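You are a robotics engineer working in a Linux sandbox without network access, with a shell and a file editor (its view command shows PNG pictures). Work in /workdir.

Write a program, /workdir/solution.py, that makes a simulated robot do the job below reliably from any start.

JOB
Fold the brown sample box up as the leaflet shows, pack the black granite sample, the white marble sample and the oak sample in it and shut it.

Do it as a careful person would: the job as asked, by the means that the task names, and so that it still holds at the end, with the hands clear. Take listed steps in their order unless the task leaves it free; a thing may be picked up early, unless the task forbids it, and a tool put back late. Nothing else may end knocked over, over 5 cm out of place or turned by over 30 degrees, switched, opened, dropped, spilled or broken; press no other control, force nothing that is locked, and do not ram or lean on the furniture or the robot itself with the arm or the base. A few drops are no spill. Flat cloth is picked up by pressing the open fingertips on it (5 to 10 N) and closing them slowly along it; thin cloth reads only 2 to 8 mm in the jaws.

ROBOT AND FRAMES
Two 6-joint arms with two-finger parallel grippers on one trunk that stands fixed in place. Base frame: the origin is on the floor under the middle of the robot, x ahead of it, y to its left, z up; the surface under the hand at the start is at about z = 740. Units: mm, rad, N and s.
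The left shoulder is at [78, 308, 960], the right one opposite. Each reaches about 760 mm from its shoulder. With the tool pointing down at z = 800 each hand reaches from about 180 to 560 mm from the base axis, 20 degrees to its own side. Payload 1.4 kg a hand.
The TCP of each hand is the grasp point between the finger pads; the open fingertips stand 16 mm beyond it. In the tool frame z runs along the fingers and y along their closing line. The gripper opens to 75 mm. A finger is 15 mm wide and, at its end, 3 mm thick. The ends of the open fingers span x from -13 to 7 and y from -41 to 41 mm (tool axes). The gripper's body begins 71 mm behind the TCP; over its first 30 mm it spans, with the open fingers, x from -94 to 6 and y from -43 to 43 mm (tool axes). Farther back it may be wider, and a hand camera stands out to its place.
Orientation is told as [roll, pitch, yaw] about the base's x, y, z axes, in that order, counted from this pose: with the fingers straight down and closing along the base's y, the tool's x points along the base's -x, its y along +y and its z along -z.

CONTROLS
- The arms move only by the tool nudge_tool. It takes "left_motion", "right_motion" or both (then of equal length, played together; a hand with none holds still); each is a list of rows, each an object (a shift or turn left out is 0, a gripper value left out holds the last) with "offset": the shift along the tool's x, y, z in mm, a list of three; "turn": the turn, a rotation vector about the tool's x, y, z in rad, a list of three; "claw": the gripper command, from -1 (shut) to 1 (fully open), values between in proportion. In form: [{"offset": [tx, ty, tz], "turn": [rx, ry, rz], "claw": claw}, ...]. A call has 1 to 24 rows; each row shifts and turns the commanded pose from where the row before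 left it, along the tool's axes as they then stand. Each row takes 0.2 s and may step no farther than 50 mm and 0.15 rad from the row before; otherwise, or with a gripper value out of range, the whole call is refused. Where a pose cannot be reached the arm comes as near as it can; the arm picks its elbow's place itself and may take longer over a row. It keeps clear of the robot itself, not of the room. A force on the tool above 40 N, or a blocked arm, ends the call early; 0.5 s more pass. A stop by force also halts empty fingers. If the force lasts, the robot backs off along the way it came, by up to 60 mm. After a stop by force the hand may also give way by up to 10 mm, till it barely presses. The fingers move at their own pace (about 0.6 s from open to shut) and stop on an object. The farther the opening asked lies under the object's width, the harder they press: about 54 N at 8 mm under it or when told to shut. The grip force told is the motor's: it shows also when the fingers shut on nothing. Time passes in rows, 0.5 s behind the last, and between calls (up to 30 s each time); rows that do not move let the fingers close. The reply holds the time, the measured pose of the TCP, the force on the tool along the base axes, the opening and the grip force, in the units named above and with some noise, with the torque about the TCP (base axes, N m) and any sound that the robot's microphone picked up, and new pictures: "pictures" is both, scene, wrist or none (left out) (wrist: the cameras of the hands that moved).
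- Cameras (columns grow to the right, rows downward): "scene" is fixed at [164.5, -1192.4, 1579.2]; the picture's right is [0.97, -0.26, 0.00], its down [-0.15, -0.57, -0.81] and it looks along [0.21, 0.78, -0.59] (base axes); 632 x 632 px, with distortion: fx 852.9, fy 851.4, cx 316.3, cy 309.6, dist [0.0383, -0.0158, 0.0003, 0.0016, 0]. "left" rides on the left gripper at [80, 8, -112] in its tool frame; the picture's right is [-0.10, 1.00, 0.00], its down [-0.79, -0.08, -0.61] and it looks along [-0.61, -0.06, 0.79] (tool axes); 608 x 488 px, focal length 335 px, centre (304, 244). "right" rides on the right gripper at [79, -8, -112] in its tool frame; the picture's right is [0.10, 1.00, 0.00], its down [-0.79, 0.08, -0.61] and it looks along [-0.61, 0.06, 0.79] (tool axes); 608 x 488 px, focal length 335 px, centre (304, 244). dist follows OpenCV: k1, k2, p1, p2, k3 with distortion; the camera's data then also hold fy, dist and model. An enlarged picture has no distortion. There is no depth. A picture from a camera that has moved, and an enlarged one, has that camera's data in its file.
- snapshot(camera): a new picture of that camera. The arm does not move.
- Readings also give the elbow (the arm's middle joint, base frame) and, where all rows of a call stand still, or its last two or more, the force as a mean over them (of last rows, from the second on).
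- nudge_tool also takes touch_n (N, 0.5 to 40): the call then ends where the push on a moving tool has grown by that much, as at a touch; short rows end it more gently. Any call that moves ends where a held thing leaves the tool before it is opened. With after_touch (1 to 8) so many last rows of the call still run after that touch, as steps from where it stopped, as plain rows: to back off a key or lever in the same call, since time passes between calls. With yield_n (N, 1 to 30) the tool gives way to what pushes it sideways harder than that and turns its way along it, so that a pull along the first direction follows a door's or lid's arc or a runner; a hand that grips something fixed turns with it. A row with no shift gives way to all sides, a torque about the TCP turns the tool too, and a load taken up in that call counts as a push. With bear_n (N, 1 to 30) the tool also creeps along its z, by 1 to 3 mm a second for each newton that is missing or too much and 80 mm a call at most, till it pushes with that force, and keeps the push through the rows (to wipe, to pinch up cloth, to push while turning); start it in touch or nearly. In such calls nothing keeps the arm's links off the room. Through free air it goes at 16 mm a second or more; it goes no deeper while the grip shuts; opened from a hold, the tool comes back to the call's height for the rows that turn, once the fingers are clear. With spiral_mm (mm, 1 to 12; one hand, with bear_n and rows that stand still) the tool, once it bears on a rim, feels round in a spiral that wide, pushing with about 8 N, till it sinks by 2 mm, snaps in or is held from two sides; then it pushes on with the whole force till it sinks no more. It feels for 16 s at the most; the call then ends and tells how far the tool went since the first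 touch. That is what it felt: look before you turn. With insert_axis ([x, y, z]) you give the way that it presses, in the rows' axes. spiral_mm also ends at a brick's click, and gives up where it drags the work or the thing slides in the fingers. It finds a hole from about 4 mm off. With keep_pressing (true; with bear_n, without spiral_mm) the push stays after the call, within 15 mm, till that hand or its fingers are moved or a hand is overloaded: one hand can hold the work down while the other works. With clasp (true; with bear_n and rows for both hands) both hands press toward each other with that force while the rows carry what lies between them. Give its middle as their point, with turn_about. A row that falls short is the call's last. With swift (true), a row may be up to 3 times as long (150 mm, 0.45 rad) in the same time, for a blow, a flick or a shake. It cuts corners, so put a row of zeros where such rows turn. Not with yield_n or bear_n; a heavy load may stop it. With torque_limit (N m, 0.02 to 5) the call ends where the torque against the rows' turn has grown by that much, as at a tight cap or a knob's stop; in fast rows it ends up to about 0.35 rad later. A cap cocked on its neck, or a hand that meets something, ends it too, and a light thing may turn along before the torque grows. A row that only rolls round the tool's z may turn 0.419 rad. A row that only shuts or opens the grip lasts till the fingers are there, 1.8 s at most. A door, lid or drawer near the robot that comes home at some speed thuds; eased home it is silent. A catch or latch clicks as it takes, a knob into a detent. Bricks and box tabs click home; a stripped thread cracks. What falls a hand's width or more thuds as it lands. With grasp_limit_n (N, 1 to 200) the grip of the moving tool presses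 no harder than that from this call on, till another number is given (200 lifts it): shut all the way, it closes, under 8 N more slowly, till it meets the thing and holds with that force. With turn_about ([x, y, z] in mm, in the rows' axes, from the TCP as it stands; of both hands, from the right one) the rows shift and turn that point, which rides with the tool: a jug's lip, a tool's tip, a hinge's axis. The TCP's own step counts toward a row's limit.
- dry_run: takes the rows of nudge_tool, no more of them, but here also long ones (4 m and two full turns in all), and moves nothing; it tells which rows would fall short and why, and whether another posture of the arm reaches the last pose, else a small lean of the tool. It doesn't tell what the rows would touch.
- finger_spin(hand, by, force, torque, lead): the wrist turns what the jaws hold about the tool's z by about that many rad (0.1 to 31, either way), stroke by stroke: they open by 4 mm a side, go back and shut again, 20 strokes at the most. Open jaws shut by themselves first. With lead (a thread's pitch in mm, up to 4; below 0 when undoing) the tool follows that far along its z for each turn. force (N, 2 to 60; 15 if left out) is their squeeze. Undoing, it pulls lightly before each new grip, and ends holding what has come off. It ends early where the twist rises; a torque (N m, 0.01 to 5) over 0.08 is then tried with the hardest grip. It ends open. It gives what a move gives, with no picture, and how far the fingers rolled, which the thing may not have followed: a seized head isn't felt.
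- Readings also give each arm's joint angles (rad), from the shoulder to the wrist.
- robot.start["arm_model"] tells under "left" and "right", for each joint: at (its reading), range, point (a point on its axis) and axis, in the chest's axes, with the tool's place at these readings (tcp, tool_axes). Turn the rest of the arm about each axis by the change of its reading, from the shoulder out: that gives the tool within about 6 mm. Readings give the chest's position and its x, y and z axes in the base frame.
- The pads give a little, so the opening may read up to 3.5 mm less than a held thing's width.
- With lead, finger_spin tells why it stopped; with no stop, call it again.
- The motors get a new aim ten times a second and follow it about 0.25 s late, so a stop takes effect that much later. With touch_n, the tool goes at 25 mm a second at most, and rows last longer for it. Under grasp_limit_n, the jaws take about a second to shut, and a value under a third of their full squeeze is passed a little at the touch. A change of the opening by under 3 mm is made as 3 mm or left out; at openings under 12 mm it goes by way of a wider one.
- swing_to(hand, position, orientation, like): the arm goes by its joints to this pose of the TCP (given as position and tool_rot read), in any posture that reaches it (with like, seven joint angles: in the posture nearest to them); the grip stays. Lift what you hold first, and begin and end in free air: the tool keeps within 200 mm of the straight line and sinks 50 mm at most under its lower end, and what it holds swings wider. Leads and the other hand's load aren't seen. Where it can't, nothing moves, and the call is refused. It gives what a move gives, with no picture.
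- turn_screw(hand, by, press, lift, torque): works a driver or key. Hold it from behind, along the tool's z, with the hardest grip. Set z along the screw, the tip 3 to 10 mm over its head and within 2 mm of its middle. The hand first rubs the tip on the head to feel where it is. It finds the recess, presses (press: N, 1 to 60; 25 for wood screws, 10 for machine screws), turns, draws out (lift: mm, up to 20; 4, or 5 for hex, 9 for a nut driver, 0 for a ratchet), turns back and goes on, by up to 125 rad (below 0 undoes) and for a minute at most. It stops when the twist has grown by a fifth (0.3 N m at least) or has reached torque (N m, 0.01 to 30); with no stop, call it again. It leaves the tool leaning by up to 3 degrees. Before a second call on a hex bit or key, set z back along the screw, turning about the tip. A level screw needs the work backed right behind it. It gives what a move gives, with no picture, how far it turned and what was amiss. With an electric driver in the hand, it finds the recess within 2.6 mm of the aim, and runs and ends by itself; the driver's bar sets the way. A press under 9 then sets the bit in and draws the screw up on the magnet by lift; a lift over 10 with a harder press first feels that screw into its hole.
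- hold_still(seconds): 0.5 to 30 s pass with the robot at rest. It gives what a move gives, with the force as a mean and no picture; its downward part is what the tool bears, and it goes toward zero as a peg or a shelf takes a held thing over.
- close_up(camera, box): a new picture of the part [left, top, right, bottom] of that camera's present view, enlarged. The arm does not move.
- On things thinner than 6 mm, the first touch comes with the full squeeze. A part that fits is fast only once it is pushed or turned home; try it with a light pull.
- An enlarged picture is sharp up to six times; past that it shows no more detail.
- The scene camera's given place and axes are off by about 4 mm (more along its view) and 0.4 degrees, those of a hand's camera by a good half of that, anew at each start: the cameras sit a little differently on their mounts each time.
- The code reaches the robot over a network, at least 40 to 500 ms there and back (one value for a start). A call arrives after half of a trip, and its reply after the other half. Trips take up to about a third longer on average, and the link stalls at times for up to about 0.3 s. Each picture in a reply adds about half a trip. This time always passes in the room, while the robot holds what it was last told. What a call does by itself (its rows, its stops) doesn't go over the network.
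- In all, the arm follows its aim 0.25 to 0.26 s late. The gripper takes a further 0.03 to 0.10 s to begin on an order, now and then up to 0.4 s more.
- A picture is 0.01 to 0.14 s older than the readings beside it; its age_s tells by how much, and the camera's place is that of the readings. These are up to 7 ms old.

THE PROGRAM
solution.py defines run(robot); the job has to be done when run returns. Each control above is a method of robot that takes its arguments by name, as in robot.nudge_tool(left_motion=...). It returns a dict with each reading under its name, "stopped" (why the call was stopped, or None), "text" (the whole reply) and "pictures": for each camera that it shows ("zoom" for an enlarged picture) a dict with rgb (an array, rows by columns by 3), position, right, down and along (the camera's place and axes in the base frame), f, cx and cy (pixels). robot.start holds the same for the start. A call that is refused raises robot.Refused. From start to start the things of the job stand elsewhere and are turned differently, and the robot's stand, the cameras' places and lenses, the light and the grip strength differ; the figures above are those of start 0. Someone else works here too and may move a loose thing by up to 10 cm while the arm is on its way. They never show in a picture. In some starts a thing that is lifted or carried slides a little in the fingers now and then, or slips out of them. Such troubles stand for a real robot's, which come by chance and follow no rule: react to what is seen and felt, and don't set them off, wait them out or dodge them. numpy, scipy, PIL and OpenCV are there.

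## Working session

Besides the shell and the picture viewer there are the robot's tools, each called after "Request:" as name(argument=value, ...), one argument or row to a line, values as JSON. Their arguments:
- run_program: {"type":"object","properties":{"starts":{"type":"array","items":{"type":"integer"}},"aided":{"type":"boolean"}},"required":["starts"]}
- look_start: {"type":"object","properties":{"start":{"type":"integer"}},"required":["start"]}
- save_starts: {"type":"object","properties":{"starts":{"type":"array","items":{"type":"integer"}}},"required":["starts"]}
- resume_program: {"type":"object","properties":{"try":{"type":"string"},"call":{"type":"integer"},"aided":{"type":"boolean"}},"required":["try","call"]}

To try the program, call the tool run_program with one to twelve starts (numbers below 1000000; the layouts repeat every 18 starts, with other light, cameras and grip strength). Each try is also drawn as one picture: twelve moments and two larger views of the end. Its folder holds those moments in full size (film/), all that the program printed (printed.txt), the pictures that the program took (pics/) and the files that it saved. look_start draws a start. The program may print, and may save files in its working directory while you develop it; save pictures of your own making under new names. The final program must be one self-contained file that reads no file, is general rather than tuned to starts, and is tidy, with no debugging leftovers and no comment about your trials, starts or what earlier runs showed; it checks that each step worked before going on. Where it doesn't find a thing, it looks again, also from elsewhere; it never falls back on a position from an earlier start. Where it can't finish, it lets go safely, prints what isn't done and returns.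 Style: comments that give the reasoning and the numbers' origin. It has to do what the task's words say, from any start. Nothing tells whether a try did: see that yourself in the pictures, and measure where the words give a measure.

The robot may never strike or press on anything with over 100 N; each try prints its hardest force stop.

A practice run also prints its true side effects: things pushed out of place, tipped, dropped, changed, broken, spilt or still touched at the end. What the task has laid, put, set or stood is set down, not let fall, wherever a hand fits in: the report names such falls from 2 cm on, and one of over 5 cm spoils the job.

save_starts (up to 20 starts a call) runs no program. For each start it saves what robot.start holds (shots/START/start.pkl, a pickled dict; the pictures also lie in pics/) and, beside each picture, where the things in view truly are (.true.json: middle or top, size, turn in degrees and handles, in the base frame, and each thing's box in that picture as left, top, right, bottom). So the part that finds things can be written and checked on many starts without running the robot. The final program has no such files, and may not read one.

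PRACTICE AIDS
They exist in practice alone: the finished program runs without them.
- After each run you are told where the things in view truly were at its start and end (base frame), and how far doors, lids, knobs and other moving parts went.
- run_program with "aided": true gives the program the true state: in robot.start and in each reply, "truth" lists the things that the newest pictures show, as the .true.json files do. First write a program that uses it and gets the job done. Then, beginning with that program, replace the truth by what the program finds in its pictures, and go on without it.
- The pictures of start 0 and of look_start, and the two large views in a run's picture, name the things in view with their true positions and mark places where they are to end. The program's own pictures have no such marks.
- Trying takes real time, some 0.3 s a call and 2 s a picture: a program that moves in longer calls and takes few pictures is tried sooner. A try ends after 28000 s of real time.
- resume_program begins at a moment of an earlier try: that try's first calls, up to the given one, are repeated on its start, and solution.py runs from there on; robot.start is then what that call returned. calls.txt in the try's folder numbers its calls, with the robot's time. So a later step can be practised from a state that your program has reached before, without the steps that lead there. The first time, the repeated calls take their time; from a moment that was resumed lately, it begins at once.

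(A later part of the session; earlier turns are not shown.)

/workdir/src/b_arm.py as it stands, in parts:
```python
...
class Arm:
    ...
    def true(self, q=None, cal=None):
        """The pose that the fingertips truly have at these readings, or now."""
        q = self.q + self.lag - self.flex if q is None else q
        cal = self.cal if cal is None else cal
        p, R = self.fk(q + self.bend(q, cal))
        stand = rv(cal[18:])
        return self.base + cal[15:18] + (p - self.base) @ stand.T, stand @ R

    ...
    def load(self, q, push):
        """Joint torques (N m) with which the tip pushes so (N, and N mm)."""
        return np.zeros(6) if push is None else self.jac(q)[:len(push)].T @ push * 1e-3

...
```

```bash
cd /workdir && for r in 059_start16 060_start16 061_start16 063_start16; do echo == $r; cut -c1-330 runs/$r/printed.txt | head -50; done
```

```text
== 059_start16
stance left 29 [15.3  3.8 19.5]
ANCHOR right [ 0.  -2.7 -4.3] [-0.2 -1.2 -1.3]
ANCHOR left [-2.3  3.7 -3.7] [2.7 1.5 1.1]
8 [89.1, 47.3, 83.3, 84.9, 91.4] 39.8 0.4 [-48.2  55.   35.9] 4.3
11 [87.7, 47.5, 88.9, 85.0, 89.3] 39.8 1.0 [-48.6  58.   33.6] 7.3
14 [88.7, 48.9, 104.9, 86.0, 89.4] 40.0 2.3 [-47.9  57.9  14.7] 9.6
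TEXT 235 ['stopped in row 6 (left hand): the held thing left the tool; the commanded pose is now the measured one']
tilt [90.5, 50.7, 117.8, 87.6, 90.1] 14.5 3.4 [-49.5  72.   22.3] 7.8
TEXT 238 ['stopped in row 6 (left hand): the held thing left the tool; the commanded pose is now the measured one']
('a', 0, 9, 200) [90.5, 56.7, 120.1, 87.8, 90.0] 10.0 6.2 [-48.9  76.4  23.6] 2.7
('b', 14, 9, 200) [90.5, 57.6, 119.2, 87.9, 89.9] 10.2 6.6 [-48.4  75.2  22.3] 17.4
('b', 25, 9, 200) [89.8, 69.6, 108.5, 88.3, 89.6] 10.2 6.3 [-50.7  76.3  18.4] 28.9
('c', 25, 20, 200) [90.1, 69.3, 108.8, 88.3, 89.8] 20.0 0.2 [-52.9  71.   21.6] 27.6
('d', 0, 20, 200) [88.3, 56.7, 99.9, 87.5, 89.4] 20.5 0.8 [-50.6  67.   29.5] 0.8
TEXT 249 ['stopped in row 4 (left hand): the held thing left the tool; the commanded pose is now the measured one']
('d', 0, 9, 200) [90.4, 59.8, 117.9, 87.9, 89.9] 9.8 5.0 [-51.4  76.   30. ] 4.5
('e', 14, 9, 200) [90.3, 70.6, 108.6, 88.4, 89.8] 9.8 4.9 [-51.   74.2  25.4] 17.5
TEXT 254 ['heard: click, click']
('e', 25, 9, 200) [90.4, 81.1, 99.3, 88.9, 89.9] 9.5 4.4 [-53.   75.7  21.5] 28.8
end [89.4, 87.8, 91.4, 89.2, 89.6] 33.5 0.1 [-47.9  61.7  74.6] -3.1
 [391.4 -15.7  12.8] {'front': 89, 'top': 88, 'inner': 91, 'flap': 31, 'far side': 89, 'far front ear': 90, 'far back ear': 85, 'near side': 89, 'near front ear': 90, 'near back ear': 86} tilt 0 call 260
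CHECKPOINT e 260
117.40092468261719 1.059210215 [ 2.4  3.3  0.8 -1. ]
== 060_start16
stance left 29 [15.3  3.8 19.5]
ANCHOR left [-3.   3.1 -3.4] [0.2 0.8 0.5]
8 [88.6, 48.0, 83.2, 84.9, 90.7] 39.8 0.8 [-47.9  55.7  35.6] 4.1
11 [87.9, 47.7, 91.6, 85.2, 89.3] 39.8 0.7 [-48.1  59.1  32.4] 8.0
14 [88.9, 49.3, 107.3, 86.2, 89.5] 40.0 2.4 [-48.3  59.   11.6] 9.8
TEXT 233 ['stopped in row 5 (left hand): the held thing left the tool; the commanded pose is now the measured one']
tilt [90.5, 50.2, 117.1, 87.6, 90.2] 15.5 3.2 [-47.1  72.9  21.3] 7.5
TEXT 236 ['stopped in row 4 (left hand): the held thing left the tool; the commanded pose is now the measured one']
('a', 0, 8.7, 200) [90.6, 57.2, 122.0, 87.9, 90.0] 8.2 49.6 [-47.1  79.5  22.4] 3.3
('b', 14, 8.7, 200) [90.6, 57.5, 121.7, 87.9, 90.0] 8.2 50.0 [-46.   78.1  21. ] 17.1
('b', 25, 8.7, 200) [90.6, 58.2, 121.1, 87.9, 90.0] 8.2 49.9 [-48.2  79.9  16.9] 28.8
('c', 25, 20, 200) [90.5, 68.8, 107.2, 88.3, 90.2] 20.0 0.0 [-51.2  71.5  20.6] 28.7
('d', 0, 20, 200) [88.3, 54.5, 101.7, 87.7, 89.4] 20.5 1.2 [-49.4  68.4  30. ] -0.2
('a', 0, 9, 200) [90.5, 59.0, 119.2, 87.9, 90.0] 9.5 6.8 [-50.2  76.7  30.6] 0.3
('b', 14, 9, 200) [90.4, 62.8, 116.8, 88.0, 89.9] 9.5 6.5 [-50.6  75.3  26.6] 16.9
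TEXT 251 ['heard: click, click']
('b', 25, 9, 200) [90.5, 81.1, 99.4, 88.9, 90.0] 9.8 7.2 [-51.7  75.9  23. ] 28.2
end [89.4, 87.6, 91.5, 89.2, 89.6] 33.8 0.2 [-46.2  60.7  75. ] -4.5
 [392.4 -13.7  12.2] {'front': 89, 'top': 88, 'inner': 92, 'flap': 31, 'far side': 89, 'far front ear': 90, 'far back ear': 85, 'near side': 89, 'near front ear': 90, 'near back ear': 86} tilt 0 call 257
CHECKPOINT e 257
site [392.4 -13.7  12.2] [392.4 -13.7  -2.8] 9 [0, 0, 0]
carry left 0 ('near side', -30, 0, 1) 2.5 [2.  0.  0.8]
ANCHOR right [-4.9 -0.7 -1.5] [ 0.4 -0.2 -1.7]
far wing r 0 (0, 0, 1, -44) w62 g0 u-15 l-4 a[92]|w37 g12 u1 l-2 a[92, 2]|w35 g11 u-3 l46 a[92, 49]| 9.9 [4.  0.  0.9]
far wing r 0 (0, 0, 1, -44) w75 g0 u-31 l-2 a[92, 16]|w64 g5 u-26 l-1 a[92, 18]|w40 g4 u-33 l43 a[92, 91]| 45.1 [ 1.   1.  -0.5]
far wing r 0 (0, 0, 1, -44) w75 g0 u-35 l-2 a[92, 45]|w35 g7 u-30 l-3 a[92, 83]|w9 g6 u-41 l40 a[92, 162]|w9 g6 u-41 l40 a[92, 162]| 96.6 [11.   3.   1.2]
near wing r 10 (0, 0, -1, -39) w62 g0 u-7 l-3 a[]|w46 g15 u-5 l-2 a[]|w16 g0 u-4 l38 a[14]| 14.3 [-2.  -1.  -0.9]
near wing r 14 (0, -5, -1, -39) w74 g0 u-24 l-1 a[14]|w56 g10 u-18 l-0 a[16]|w42 g5 u-17 l40 a[74]| 35.8 [ 0.   1.  -0.2]
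near wing r 17 (0, -5, -1, -39) w74 g0 u-27 l-1 a[36]|w40 g4 u-23 l-2 a[67]|w10 g15 u-24 l37 a[152]|w8 g17 u-21 l38 a[145]| 84.0 [-3.  -1.  -0.3]
flap r 6 (-15, 5, -1, -44) w75 g0 u-36 l-2 a[31]|w43 g2 u-28 l-3 a[92, 72]|w8 g30 u-31 l40 a[92, 163]|w8 g29 u-30 l40 a[92, 163]| 96.8 [-1.  -5.   0.2]
 [403.4 -15.7  -1.8] {'front': 89, 'top': 88, 'inner': 92, 'flap': 97, 'far side': 89, 'far front ear': 90, 'far back ear': 85, 'far wing': 97, 'near side': 89, 'near front ear': 90, 'near back ear': 86, 'near wing': 84} tilt 0 call 327
site [403.4 -15.7  -1.8] [323.4 -75.7  20.7] 12 [0, 0]
carry left 0 ('near side', 30, 0, 1) 2.8 [ 4.   2.  -0.3]
pack left 0 (0, 0, 1, 0) 49.8
pack left 0 (0, 0, 1, 0) 49.5
pack left 0 (0, 0, 1, 1) 49.0
 [327.4 -73.7  20.4] {'front': 89, 'top': 88, 'inner': 92, 'flap': 97, 'far side': 89, 'far front ear': 90, 'far back ear': 85, 'far wing': 97, 'near side': 89, 'near front ear': 90, 'near back ear': 86, 'near wing': 84} tilt 0 call 364
CHECKPOINT f 364
raise right 3 (-30, -10, 1) {'top': 88, 'back': 40, 'lid': 12, 'flap': 97, 'far side': 89, 'far back ear': 85, 'far wing': 97, 'near side': 89, 'near back ear': 86, 'near wing': 84}
 [330.4 -71.7  19.3] {'front': 89, 'top': 88, 'inner': 92, 'back': 13, 'flap': 96, 'far side': 89, 'far front ear': 90, 'far back ear': 85, 'far wing': 97, 'near side': 89, 'near front ear': 90, 'near back ear': 86, 'near wing': 84} tilt 0 call 375
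CHECKPOINT g 375
shut right 3 (38, 10, -1)
{'back': 90, 'lid': 44, 'flap': 96, 'far wing': 97, 'near wing': 85} [-1.5 -5.2 -1.8]
{'lid': 56, 'flap': 96, 'far wing': 97, 'near wing': 87} [-1.5 -4.9 -1.8]
{'lid': 66, 'flap': 96, 'far wing': 97, 'near wing': 87} [-1.4 -5.3  0.3]
{'lid': 78, 'flap': 97, 'far wing': 97, 'near wing': 87} [-1.4 -5.2  0.2]
{'lid': 90, 'flap': 97, 'far wing': 96, 'near wing': 88} [-1.2 -5.1 -0.7]
4 {'lid': 92, 'flap': 97, 'far wing': 96, 'near wing': 88} [-1.  -4.9 -5.1]
9 {'lid': 92, 'flap': 97, 'far wing': 96, 'near wing': 88} [-1.2 -5.  -5.5]
 [330.4 -69.7  19.8] {'front': 89, 'top': 88, 'inner': 92, 'back': 13, 'lid': 52, 'flap': 97, 'far side': 89, 'far front ear': 90, 'far back ear': 85, 'far wing': 96, 'near side': 89, 'near front ear': 90, 'near back ear': 86, 'near wing': 84} tilt 0 call 394
== 061_start16
site [392.4 -13.7  12.2] [392.4 -13.7  -2.8] 9 [0, 0, 0]
carry left 0 ('near side', -30, 0, 1) 2.5 [1.  1.  0.8]
ANCHOR right [-7.5 -0.8 -1.4] [ 0.6 -0.4 -1.1]
far wing r 0 (0, 0, 1, -44) w62 g0 u-17 l-4 a[92]|w46 g8 u-7 l-2 a[92]|w5 g0 u-8 l43 a[92]| 0.1 [4.  0.  0.9]
far wing r 0 (0, 0, 1, -44) w61 g0 u-13 l-4 a[92]|w46 g11 u-6 l-3 a[92]|w6 g0 u-8 l43 a[92]| 0.2 [ 4.  -1.   1.3]
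far wing r 0 (0, 0, 1, -44) w62 g0 u-18 l-5 a[92]|w48 g8 u-8 l-3 a[92]|w8 g0 u-10 l43 a[92]| 0.3 [4.  0.  1.1]
far wing r 0 (0, 0, 1, -44) w62 g0 u-19 l-5 a[92]|w42 g7 u-4 l-3 a[92, 2]|w7 g0 u-5 l43 a[92, 5]| 5.4 [6.  0.  2.2]
far wing r 0 (0, 0, 1, -44) w62 g0 u-14 l-4 a[92, 5]|w46 g7 u-5 l-3 a[92, 6]|w6 g0 u-6 l43 a[92, 7]| 7.3 [7.  0.  2.2]
near wing r 20 (0, 0, 1, -34) w61 g0 u-8 l-3 a[]|w46 g11 u-3 l-2 a[]|w6 g0 u-2 l32 a[1]| 1.3 [-4.   0.  -0.5]
near wing r 20 (0, 0, 1, -34) w62 g0 u-8 l-3 a[1]|w45 g14 u-4 l-3 a[2]|w35 g11 u2 l36 a[40]| 16.6 [-1.   0.  -0.3]
near wing r 20 (0, 0, 1, -34) w75 g0 u-22 l-1 a[17]|w58 g9 u-19 l-1 a[18]|w43 g5 u-16 l35 a[71]| 34.2 [ 0.  1. -0.]
near wing r 20 (0, 0, -1, -34) w74 g0 u-28 l-1 a[34]|w58 g4 u-25 l-0 a[39]|w20 g2 u-25 l33 a[129]|w14 g1 u-23 l33 a[142]| 84.1 [-2.  -2.  -0.5]
site [408.4 -11.7   1.4] [348.4 -11.7   8.9] 10 [0, 0]
carry left 0 ('near side', -30, 0, 1) 2.5 [ 6.  3. -0.]
stance right 35 [ 5.  16.4 12.7]
{'front': 89, 'top': 88, 'inner': 92, 'flap': 94, 'far side': 89, 'far front ear': 90, 'far wing': 7, 'near side': 89, 'near front ear': 90, 'near wing': 84} 2.5
{'front': 89, 'top': 88, 'inner': 92, 'lid': 13, 'flap': 49, 'far side': 89, 'far front ear': 90, 'far back ear': 85, 'near side': 89, 'near front ear': 90, 'near wing': 84} 2.5
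{'front': 89, 'top': 88, 'inner': 92, 'lid': 16, 'flap': 50, 'far side': 89, 'far front ear': 90, 'far wing': 7, 'near side': 89, 'near front ear': 90, 'near wing': 84}
 [354.4  -8.7   8.8] {'front': 89, 'top': 88, 'inner': 92, 'lid': 4, 'flap': 50, 'far side': 89, 'far front ear': 90, 'far back ear': 85, 'far wing': 7, 'near side': 89, 'near front ear': 90, 'near back ear': 86, 'near wing': 84} tilt 0 call 366
pack left 0 (0, 0, 1, 0) 49.5
pack left 0 (0, 0, 1, 0) 49.5
pack left 0 (0, 0, 1, 0) 49.0
 [354.4  -8.7   8.8] {'front': 89, 'top': 88, 'inner': 92, 'back': 40, 'lid': 4, 'flap': 50, 'far side': 89, 'far front ear': 90, 'far back ear': 85, 'far wing': 7, 'near side': 89, 'near front ear': 90, 'near back ear': 86, 'near wing': 84} tilt 0 call 394
CHECKPOINT f 394
shut 0 (0, -1) 0 (0, 1)
held [87.2, 66.8, 49.5] [  0.7 -32.7  75.4] [ -2.5 111.2  56.6] [352.0, -12.0, 741.0]
in [88.4, 63.6, 58.7] [  1.  -31.9  77. ] [ 0.6 86.5 54.2] [352.0, -12.0, 741.0]
1.5 [85.3, 75.8, 60.9] [  1.6 -32.6  68. ] [-1.3 87.9 46.7] [352.0, -12.0, 741.0]
4.7 [85.3, 75.9, 61.1] [  1.6 -32.6  68. ] [-1.  87.3 46.7] [352.0, -12.0, 741.0]
7.7 [85.9, 80.5, 112.4] [  1.9 -33.7  63.4] [ 0.2 59.2 55.9] [353.0, -15.0, 741.0]
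down [86.1, 82.0, 111.0] [  1.9 -33.4  61.9] [ 0.2 59.  51.7] [353.0, -15.0, 741.0]
off [86.9, 88.3, 89.9] [  2.1 -31.8  55.5] [-2.8 88.1 63.9] [353.0, -15.0, 741.0]
press [None, 91.9, 87.6] [-0.9 49.7 52.7] [ -0.9 131.4  87.1] [353.0, -15.0, 741.0]
free [None, 85.2, 91.7] [  0.3  50.4 169.9] [ -0.9 131.4  87.1] [353.0, -15.0, 741.0]
later [None, 85.2, 91.7] [ -2.8  48.5 169.7] [ -0.9 131.4  87.2] [353.0, -15.0, 741.0]
544.0124735832214 4.891186278 [ 2.4  3.3  0.8 -1. ]
== 063_start16
23:50:49 168.71118545532227
```

```bash
cd /workdir && for r in 045_start16 051_start16 060_start16 061_start16; do echo == $r; sed -n '/^def run/,$p' runs/$r/solution.py | head -50; cut -c1-330 runs/$r/printed.txt | head -22; done 2>&1 | head -150
```

```text
== 045_start16
def run(robot):
    rig,kw=load(robot,'035_start16/b')
    t=time.time()
    for name in ('far side','near side'):
        stroke(rig,rig.box,name,160,dwell=12)
        show(rig)
    save(rig,'b')
    for name in ('far front ear','near front ear','far back ear','near back ear'):
        twist(rig,rig.box,name,148)
        tbox(rig)
    show(rig)
    save(rig,'c')
    print(time.time()-t,time.process_time())
ANCHOR right [ -3.4  -2.3 -14.2] [-1.1 -2.1 -4.1]
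far side r 2 (-15, 0, 1, -44) w62 g0 u-33 l-1 a[76]|w31 g8 u-27 l-2 a[89]|w14 g3 u-31 l44 a[136, -2, -2]|w13 g2 u-30 l44 a[136, -4, -4]| 81.1 [ 9.  6. -0.]
 [394.4 -29.7  14.6] {'flap': 30, 'far side': 81, 'near side': 72, 'near front ear': -1, 'near back ear': -1} tilt 0 call 139
ANCHOR left [-2.6  1.  -4.3] [-0.5 -0.6 -0.7]
near side l 14 (0, 15, -1, -44) w65 g0 u-34 l-2 a[72, -1, -1]|w36 g10 u-27 l-2 a[89, -1, -1]|w17 g5 u-25 l45 a[138, -7, -7]|w16 g5 u-24 l45 a[139, -10, -10]| 82.3 [-4.   1.   0.1]
 [390.4 -28.7  14.6] {'flap': 31, 'far side': 81, 'near side': 82} tilt 0 call 152
CHECKPOINT b 152
far front ear l 15 (1, 225, 15) {'far side': 70, 'far front ear': 132, 'near side': 82} [ 1.6 -2.1  7.2] 8.8 0.6 -> 69.3 72.1 [ 31.  -31.   15.8]
near front ear r 0 (-1, 0, 0) {'far side': 72, 'far front ear': 69, 'near side': 87, 'near front ear': 82} [ 0.6 -1.3  0.5] 8.5 1.6 -> 33.6 79.9 [ -76.  -104.   -63.6]
far back ear r 0 (1, 0, 0) {'flap': 31, 'far side': 82, 'far front ear': 69, 'far back ear': 88, 'near side': 80, 'near front ear': 34} [4.1 2.5 3.6] 9.0 1.1 -> 35.9 79.3 [122.  -22.  -55.2]
near back ear r 160 (1, 270, 15) {'far side': 79, 'far front ear': 69, 'far back ear': 36, 'near side': 73, 'near front ear': 34, 'near back ear': 137} [-6.4 -5.4  0.1] 9.0 4.3 -> 75.5 72.3 [ 7.  -2.   3.6]
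 [ 474.4 -187.7  -84.7] {'flap': 31, 'far side': 79, 'far front ear': 69, 'far back ear': 36, 'near side': 72, 'near front ear': 34, 'near back ear': 76} tilt 0 call 184
CHECKPOINT c 184
337.40365719795227 1.583159765
== 051_start16
def run(robot):
    rig,kw=load(robot,'045_start16/b')
    t=time.time()
    for name in ('far back ear','near back ear','far front ear','near front ear'):
        box=rig.box
        fold_ear(rig,box,name,158,patch(box,'front',-20,80,-50,50) if 'back' in name else patch(box,'lid',0,120,-60,60),'front' in name)
        tbox(rig)
    show(rig)
    save(rig,'c')
    for k in range(2):
        stroke(rig,rig.box,'top',90)
        b=show(rig)
        if b.angles['top']+b.angles['inner']>9: break
    for h in HANDS: withdraw(rig,h)
    save(rig,'d')
    if b.angles['top']+b.angles['inner']>9:
        roll_front(rig,rig.box)
        show(rig)
        save(rig,'e')
    montage('m',IMS)
    print(time.time()-t,time.process_time())
stance right 3 [ 0.8  1.8 40.3]
 swept far back ear {'far side': 76, 'far back ear': 153, 'near side': 82} [ 2.1 -3.5  1.5]
stance right 3 [ 0.3  2.3 43.4]
 swept near back ear {'far side': 76, 'far back ear': 85, 'near side': 78, 'near back ear': 154} [-1.  -0.7  0.3]
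stance left 0 [ 0.   0.4 59.4]
 swept far front ear {'flap': 31, 'far side': 73, 'far front ear': 157, 'far back ear': 85, 'near back ear': 86} [1.1 0.9 1.9]
stance left 35 [34.2  0.6 65.8]
 swept near front ear {'flap': 31, 'far back ear': 85, 'near side': 77, 'near front ear': 151, 'near back ear': 86} [-0.1  1.4 -0.6]
 [390.4 -28.7  14.6] {'flap': 31, 'far side': 82, 'far front ear': 88, 'far back ear': 85, 'near side': 83, 'near front ear': 84, 'near back ear': 86} tilt 0 call 205
CHECKPOINT c 205
ANCHOR right [-5.1  2.6  1.6] [-2.  -0.4  1.9]
top r 17 (15, -10, 1, -44) w75 g0 u-12 l-4 a[]|w50 g7 u4 l-2 a[]|w46 g5 u3 l46 a[22, 30]| 8.0 [ 1. 12. -1.]
 [391.4 -16.7  13.7] {'top': 8, 'inner': 9, 'flap': 31, 'far side': 82, 'far front ear': 88, 'far back ear': 85, 'near side': 83, 'near front ear': 84, 'near back ear': 86} tilt 0 call 216
CHECKPOINT d 217
stance left 19 [ 0.   5.1 12.4]
ANCHOR left [-3.8  2.7 -3.3] [ 0.1  1.8 -0.5]
[84. 83. 60. 10. -1.  0.] [74, 20, 20, 82, 88, 85, 82, 86, 86] [-1.1 -1.7  1. ] 60.5 0.1
[62.  78.  60.   0.  -1.  -0.5] [91, 20, 20, 82, 92, 85, 82, 92, 86] [-1.1 -2.7  2.1] 60.5 0.1
[50.  65.  55.   0.   0.  -1.5] [91, 29, 27, 81, 95, 85, 82, 95, 86] [0.1 4.2 5.6] 54.0 0.0
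[47. 49. 50.  0.  0. -2.] [91, 47, 33, 82, 98, 85, 82, 98, 86] [-0.5  2.5  8.3] 51.0 0.1
[50.  36.  46.   0.   1.  -2.5] [91, 46, 51, 83, 96, 85, 83, 96, 86] [ 0.9 -0.1 12.8] 45.5 0.1
[58. 26. 36.  0.  2. -2.] [91, 47, 75, 84, 94, 85, 84, 94, 86] [-0.1 -3.4 11.2] 37.2 0.8
== 060_start16
def run(robot):
    rig,kw=load(robot,'051_start16/d')
    dev_ground(rig)
    t=time.time()
    try:
        roll_front(rig,rig.box); fake(rig,front=90,top=90,inner=90,far_side=88,near_side=88)
        b=show(rig)
        save(rig,'e')
        montage('m',IMS); IMS.clear()
        if b.angles['front']<80 and 'truth' in rig.last: return
        carry(rig,b,site(rig,b,[stroke_job(n) for n in ('far wing','near wing','flap')]))
        fold_flat(rig,'far wing',84,155,8); fold_flat(rig,'near wing',84,155,8); fold_flat(rig,'flap',96,175,10); fake(rig,far_wing=88,near_wing=88,flap=98)
        b=show(rig)
        carry(rig,b,site(rig,b,[upright_job(('left',),[(38,30,10,0),(-38,30,80,0),(0,-36,80,0)]),upright_job(('right',),[(0,-282,15,0),(0,-190,170,55),(0,-290,20,-30),(0,-90,180,-15),(0,50,50,0)])]))
        for (c,yaw),place in zip((((381,309,762),-100),((464,290,762),-107),((547,270,762),-101)),PLACES):
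            pack(rig,tbox(rig),A(c)+rig.delta[[0,1,3]],yaw,place)
        b=show(rig); save(rig,'f')
        raise_lid(rig,b); fake(rig,back=13)
        b=show(rig); save(rig,'g')
        shut_lid(rig,b)
        show(rig)
    finally:
        montage('n',IMS)
        print(time.time()-t,time.process_time(),rig.delta)
stance left 29 [15.3  3.8 19.5]
ANCHOR left [-3.   3.1 -3.4] [0.2 0.8 0.5]
8 [88.6, 48.0, 83.2, 84.9, 90.7] 39.8 0.8 [-47.9  55.7  35.6] 4.1
11 [87.9, 47.7, 91.6, 85.2, 89.3] 39.8 0.7 [-48.1  59.1  32.4] 8.0
14 [88.9, 49.3, 107.3, 86.2, 89.5] 40.0 2.4 [-48.3  59.   11.6] 9.8
TEXT 233 ['stopped in row 5 (left hand): the held thing left the tool; the commanded pose is now the measured one']
tilt [90.5, 50.2, 117.1, 87.6, 90.2] 15.5 3.2 [-47.1  72.9  21.3] 7.5
TEXT 236 ['stopped in row 4 (left hand): the held thing left the tool; the commanded pose is now the measured one']
('a', 0, 8.7, 200) [90.6, 57.2, 122.0, 87.9, 90.0] 8.2 49.6 [-47.1  79.5  22.4] 3.3
('b', 14, 8.7, 200) [90.6, 57.5, 121.7, 87.9, 90.0] 8.2 50.0 [-46.   78.1  21. ] 17.1
('b', 25, 8.7, 200) [90.6, 58.2, 121.1, 87.9, 90.0] 8.2 49.9 [-48.2  79.9  16.9] 28.8
('c', 25, 20, 200) [90.5, 68.8, 107.2, 88.3, 90.2] 20.0 0.0 [-51.2  71.5  20.6] 28.7
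('d', 0, 20, 200) [88.3, 54.5, 101.7, 87.7, 89.4] 20.5 1.2 [-49.4  68.4  30. ] -0.2
('a', 0, 9, 200) [90.5, 59.0, 119.2, 87.9, 90.0] 9.5 6.8 [-50.2  76.7  30.6] 0.3
('b', 14, 9, 200) [90.4, 62.8, 116.8, 88.0, 89.9] 9.5 6.5 [-50.6  75.3  26.6] 16.9
TEXT 251 ['heard: click, click']
('b', 25, 9, 200) [90.5, 81.1, 99.4, 88.9, 90.0] 9.8 7.2 [-51.7  75.9  23. ] 28.2
end [89.4, 87.6, 91.5, 89.2, 89.6] 33.8 0.2 [-46.2  60.7  75. ] -4.5
 [392.4 -13.7  12.2] {'front': 89, 'top': 88, 'inner': 92, 'flap': 31, 'far side': 89, 'far front ear': 90, 'far back ear': 85, 'near side': 89, 'near front ear': 90, 'near back ear': 86} tilt 0 call 257
CHECKPOINT e 257
site [392.4 -13.7  12.2] [392.4 -13.7  -2.8] 9 [0, 0, 0]
carry left 0 ('near side', -30, 0, 1) 2.5 [2.  0.  0.8]
== 061_start16
def run(robot):
    rig,kw=load(robot,'060_start16/e')
    dev_ground(rig)
    t=time.time()
    try:
        b=rig.box
        carry(rig,b,site(rig,b,[stroke_job(n) for n in ('far wing','near wing','flap')]))
        fold_flat(rig,'far wing',84,158,8); fold_flat(rig,'near wing',84,158,8); fake(rig,far_wing=88,near_wing=88)
        b=tbox(rig)
        carry(rig,b,site(rig,b,[upright_job(('left',),[(38,30,10,0),(-38,30,80,0),(0,-36,80,0)]),upright_job(('right',),[(0,-282,15,0),(0,-190,170,20),(0,-320,20,-38),(0,-60,180,-20),(0,50,50,-20)])]))
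        raise_lid(rig,tbox(rig)); fake(rig,back=48,lid=5,flap=50)
        b=show(rig)
        for (c,yaw),place in zip((((381,309,762),-100),((464,290,762),-107),((547,270,762),-101)),PLACES):
            pack(rig,tbox(rig),A(c)+rig.delta[[0,1,3]],yaw,place)
        b=show(rig); save(rig,'f')
        shut_lid(rig,b)
    finally:
        montage('n',IMS)
        print(time.time()-t,time.process_time(),rig.delta)
site [392.4 -13.7  12.2] [392.4 -13.7  -2.8] 9 [0, 0, 0]
carry left 0 ('near side', -30, 0, 1) 2.5 [1.  1.  0.8]
ANCHOR right [-7.5 -0.8 -1.4] [ 0.6 -0.4 -1.1]
far wing r 0 (0, 0, 1, -44) w62 g0 u-17 l-4 a[92]|w46 g8 u-7 l-2 a[92]|w5 g0 u-8 l43 a[92]| 0.1 [4.  0.  0.9]
far wing r 0 (0, 0, 1, -44) w61 g0 u-13 l-4 a[92]|w46 g11 u-6 l-3 a[92]|w6 g0 u-8 l43 a[92]| 0.2 [ 4.  -1.   1.3]
far wing r 0 (0, 0, 1, -44) w62 g0 u-18 l-5 a[92]|w48 g8 u-8 l-3 a[92]|w8 g0 u-10 l43 a[92]| 0.3 [4.  0.  1.1]
far wing r 0 (0, 0, 1, -44) w62 g0 u-19 l-5 a[92]|w42 g7 u-4 l-3 a[92, 2]|w7 g0 u-5 l43 a[92, 5]| 5.4 [6.  0.  2.2]
far wing r 0 (0, 0, 1, -44) w62 g0 u-14 l-4 a[92, 5]|w46 g7 u-5 l-3 a[92, 6]|w6 g0 u-6 l43 a[92, 7]| 7.3 [7.  0.  2.2]
near wing r 20 (0, 0, 1, -34) w61 g0 u-8 l-3 a[]|w46 g11 u-3 l-2 a[]|w6 g0 u-2 l32 a[1]| 1.3 [-4.   0.  -0.5]
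near wing r 20 (0, 0, 1, -34) w62 g0 u-8 l-3 a[1]|w45 g14 u-4 l-3 a[2]|w35 g11 u2 l36 a[40]| 16.6 [-1.   0.  -0.3]
near wing r 20 (0, 0, 1, -34) w75 g0 u-22 l-1 a[17]|w58 g9 u-19 l-1 a[18]|w43 g5 u-16 l35 a[71]| 34.2 [ 0.  1. -0.]
```

```bash
cd /workdir && cp -r src src_v6 && tail -5 runs/067_start27/printed.txt | cut -c1-400; python3 - <<'E'
import pickle
d=pickle.load(open('/workdir/runs/066_start32/guard.pkl','rb'))
import collections,re
c=collections.Counter()
def strs(x):
    if isinstance(x,str): yield x
    elif isinstance(x,(list,tuple)):
        for y in x: yield from strs(y)
for s in strs(d):
    if len(s)>8: c[re.sub(r'[-\d.]+','#',s)[:260]]+=1
for k,v in c.most_common(8): print(v,k)
E
cat dev/smoke.py; python3 -c "
import json;d=json.load(open('/workdir/shots/16/pics/000_scene.true.json'))
for t in d['things']: print(json.dumps(t)[:210])" | cut -c1-210 | head -30
```

```text
    return self.play({h: track}, rest=rest)
           ~~~~~~~~~^^^^^^^^^^^^^^^^^^^^^^^
  File "solution.py", line 338, in play
    raise Failed("the move was cut short")
<run_path>.Failed: the move was cut short
544 every row is in reach
44 left hand would fall short: row # (row #: the arm would meet the other arm; short by # mm and # rad; another posture of the arm reaches the last pose)
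24 right hand would fall short: row # (row #: the arm would meet the other arm; short by # mm and # rad; another posture of the arm reaches the last pose)
14 right hand would fall short: row #, #, #, #, #, #, #, #, # (row #: the arm would meet the robot's body; short by # mm and # rad; no clear posture reaches the last pose from here)
13 left hand would fall short: row #, #, #, #, #, #, #, #, # (row #: the arm would meet the robot's body; short by # mm and # rad; no clear posture reaches the last pose from here)
11 right hand would fall short: row #, #, #, #, #, #, # (row #: the arm would meet the robot's body; short by # mm and # rad; no clear posture reaches the last pose from here)
11 right hand would fall short: row # (row #: the arm would meet the robot's body; short by # mm and # rad; no clear posture reaches the last pose from here; it does with the tool turned by [#, #, #] rad about the base axes)
11 right hand would fall short: row #, #, #, # (row #: the arm would meet the robot's body; short by # mm and # rad; no clear posture reaches the last pose from here; it does with the tool turned by [#, #, #] rad about the base axes)
# kinematic smoke test of solution.py: perfect tracking, nothing moves
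import sys,os,pickle
src=open('/workdir/solution.py').read()
os.makedirs('/tmp/smoke',exist_ok=True); os.chdir('/tmp/smoke')
exec(compile(src,'/workdir/solution.py','exec'))
class FR:
    class Refused(Exception): pass
    def __init__(s,n): s.start=pickle.load(open(f'/workdir/shots/{n}/start.pkl','rb'))
def call(self,name,**kw):
    self.calls+=1
    for a in self.arms.values():
        a.q=a.aim.copy(); a.width=(a.claw+1)*37.5
    p=self.robot.start['pictures']
    return dict(stopped=None,text='',pictures=dict(p,zoom=p['scene']))
Rig.call=call
def tbox(rig,pic=True): return rig.box
def true_box(rig): return rig.box.pose,rig.box.pose[2],0
def fake(rig,pose=None,**kw): rig.box=Box(rig.box.pose if pose is None else pose,rig.box.angles|{k.replace('_',' '):v for k,v in kw.items()},rig.box.table)
_carry=carry
def carry(rig,box,goal): _carry(rig,box,goal); fake(rig,goal)
run(FR(int(sys.argv[1]) if len(sys.argv)>1 else 16))
{"name": "brown sample box", "centre": [401.0, -45.0, 741.0], "size": [183.0, 163.0, 3.0], "yaw": -164.0, "tilt": 0, "foot_top_z": [740.0, 743.0], "box": [234, 313, 394, 430]}
{"name": "black granite sample", "centre": [381.0, 309.0, 762.0], "size": [60.0, 50.0, 20.0], "yaw": -100.0, "tilt": 0, "foot_top_z": [752.0, 772.0], "box": [252, 206, 280, 234]}
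{"name": "brown sample box inside", "top": [402.0, -46.0, 743.0], "size": [156.0, 126.0], "yaw": -164.0}
{"name": "white marble sample", "centre": [464.0, 290.0, 762.0], "size": [60.0, 50.0, 20.0], "yaw": -107.0, "tilt": 0, "foot_top_z": [752.0, 772.0], "box": [297, 207, 327, 236]}
{"name": "oak sample", "centre": [547.0, 270.0, 762.0], "size": [60.0, 50.0, 20.0], "yaw": -101.0, "tilt": 0, "foot_top_z": [752.0, 772.0], "box": [344, 209, 373, 236]}
{"name": "sample board", "centre": [464.0, 290.0, 746.0], "size": [100.0, 260.0, 12.0], "yaw": -103.0, "tilt": 0, "foot_top_z": [740.0, 752.0], "box": [239, 209, 383, 249]}
{"name": "brown sample box right front ear", "centre": [261.0, 27.0, 741.0], "handles": [[259.0, 50.0, 741.0]], "moves": "turns", "axis": [0.96, 0.27, 0.0], "pivot": [269.0, -1.0, 741.0], "now": -0.0, "shut_ope
{"name": "brown sample box right side", "centre": [291.0, -76.0, 741.0], "moves": "turns", "axis": [-0.27, 0.96, 0.0], "pivot": [313.0, -70.0, 741.0], "now": 0.0, "shut_open": [90.0, 0.0], "box": [205, 352, 277
{"name": "brown sample box inner wall", "centre": [358.0, 108.0, 741.0], "handles": [[354.0, 122.0, 741.0]], "moves": "turns", "axis": [0.96, 0.27, 0.0], "pivot": [364.0, 86.0, 741.0], "now": 0.0, "shut_open": 
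{"name": "brown sample box front wall", "centre": [373.0, 57.0, 741.0], "moves": "turns", "axis": [0.96, 0.27, 0.0], "pivot": [379.0, 34.0, 741.0], "now": -0.0, "shut_open": [90.0, 0.0], "box": [223, 295, 340, 
{"name": "brown sample box wall top", "centre": [365.0, 82.0, 741.0], "moves": "turns", "axis": [0.96, 0.27, 0.0], "pivot": [366.0, 79.0, 741.0], "now": -0.0, "shut_open": [90.0, 0.0], "box": [223, 294, 325, 33
{"name": "brown sample box left front ear", "centre": [483.0, 90.0, 741.0], "handles": [[467.0, 109.0, 741.0]], "moves": "turns", "axis": [0.96, 0.27, 0.0], "pivot": [491.0, 62.0, 741.0], "now": -0.0, "shut_ope
{"name": "brown sample box right back ear", "centre": [319.0, -177.0, 741.0], "handles": [[329.0, -195.0, 741.0]], "moves": "turns", "axis": [-0.96, -0.27, 0.0], "pivot": [311.0, -152.0, 741.0], "now": 0.0, "sh
{"name": "brown sample box back wall", "centre": [430.0, -146.0, 741.0], "moves": "turns", "axis": [-0.96, -0.27, 0.0], "pivot": [424.0, -123.0, 741.0], "now": -0.0, "shut_open": [90.0, 0.0], "box": [278, 383, 
{"name": "brown sample box left side", "centre": [512.0, -13.0, 741.0], "moves": "turns", "axis": [0.27, -0.96, 0.0], "pivot": [489.0, -20.0, 741.0], "now": 0.0, "shut_open": [90.0, 0.0], "box": [342, 306, 419,
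{"name": "brown sample box right lid wing", "centre": [357.0, -274.0, 741.0], "handles": [[348.0, -288.0, 741.0]], "moves": "turns", "axis": [-0.27, 0.96, 0.0], "pivot": [374.0, -266.0, 741.0], "now": 0.0, "shu
```

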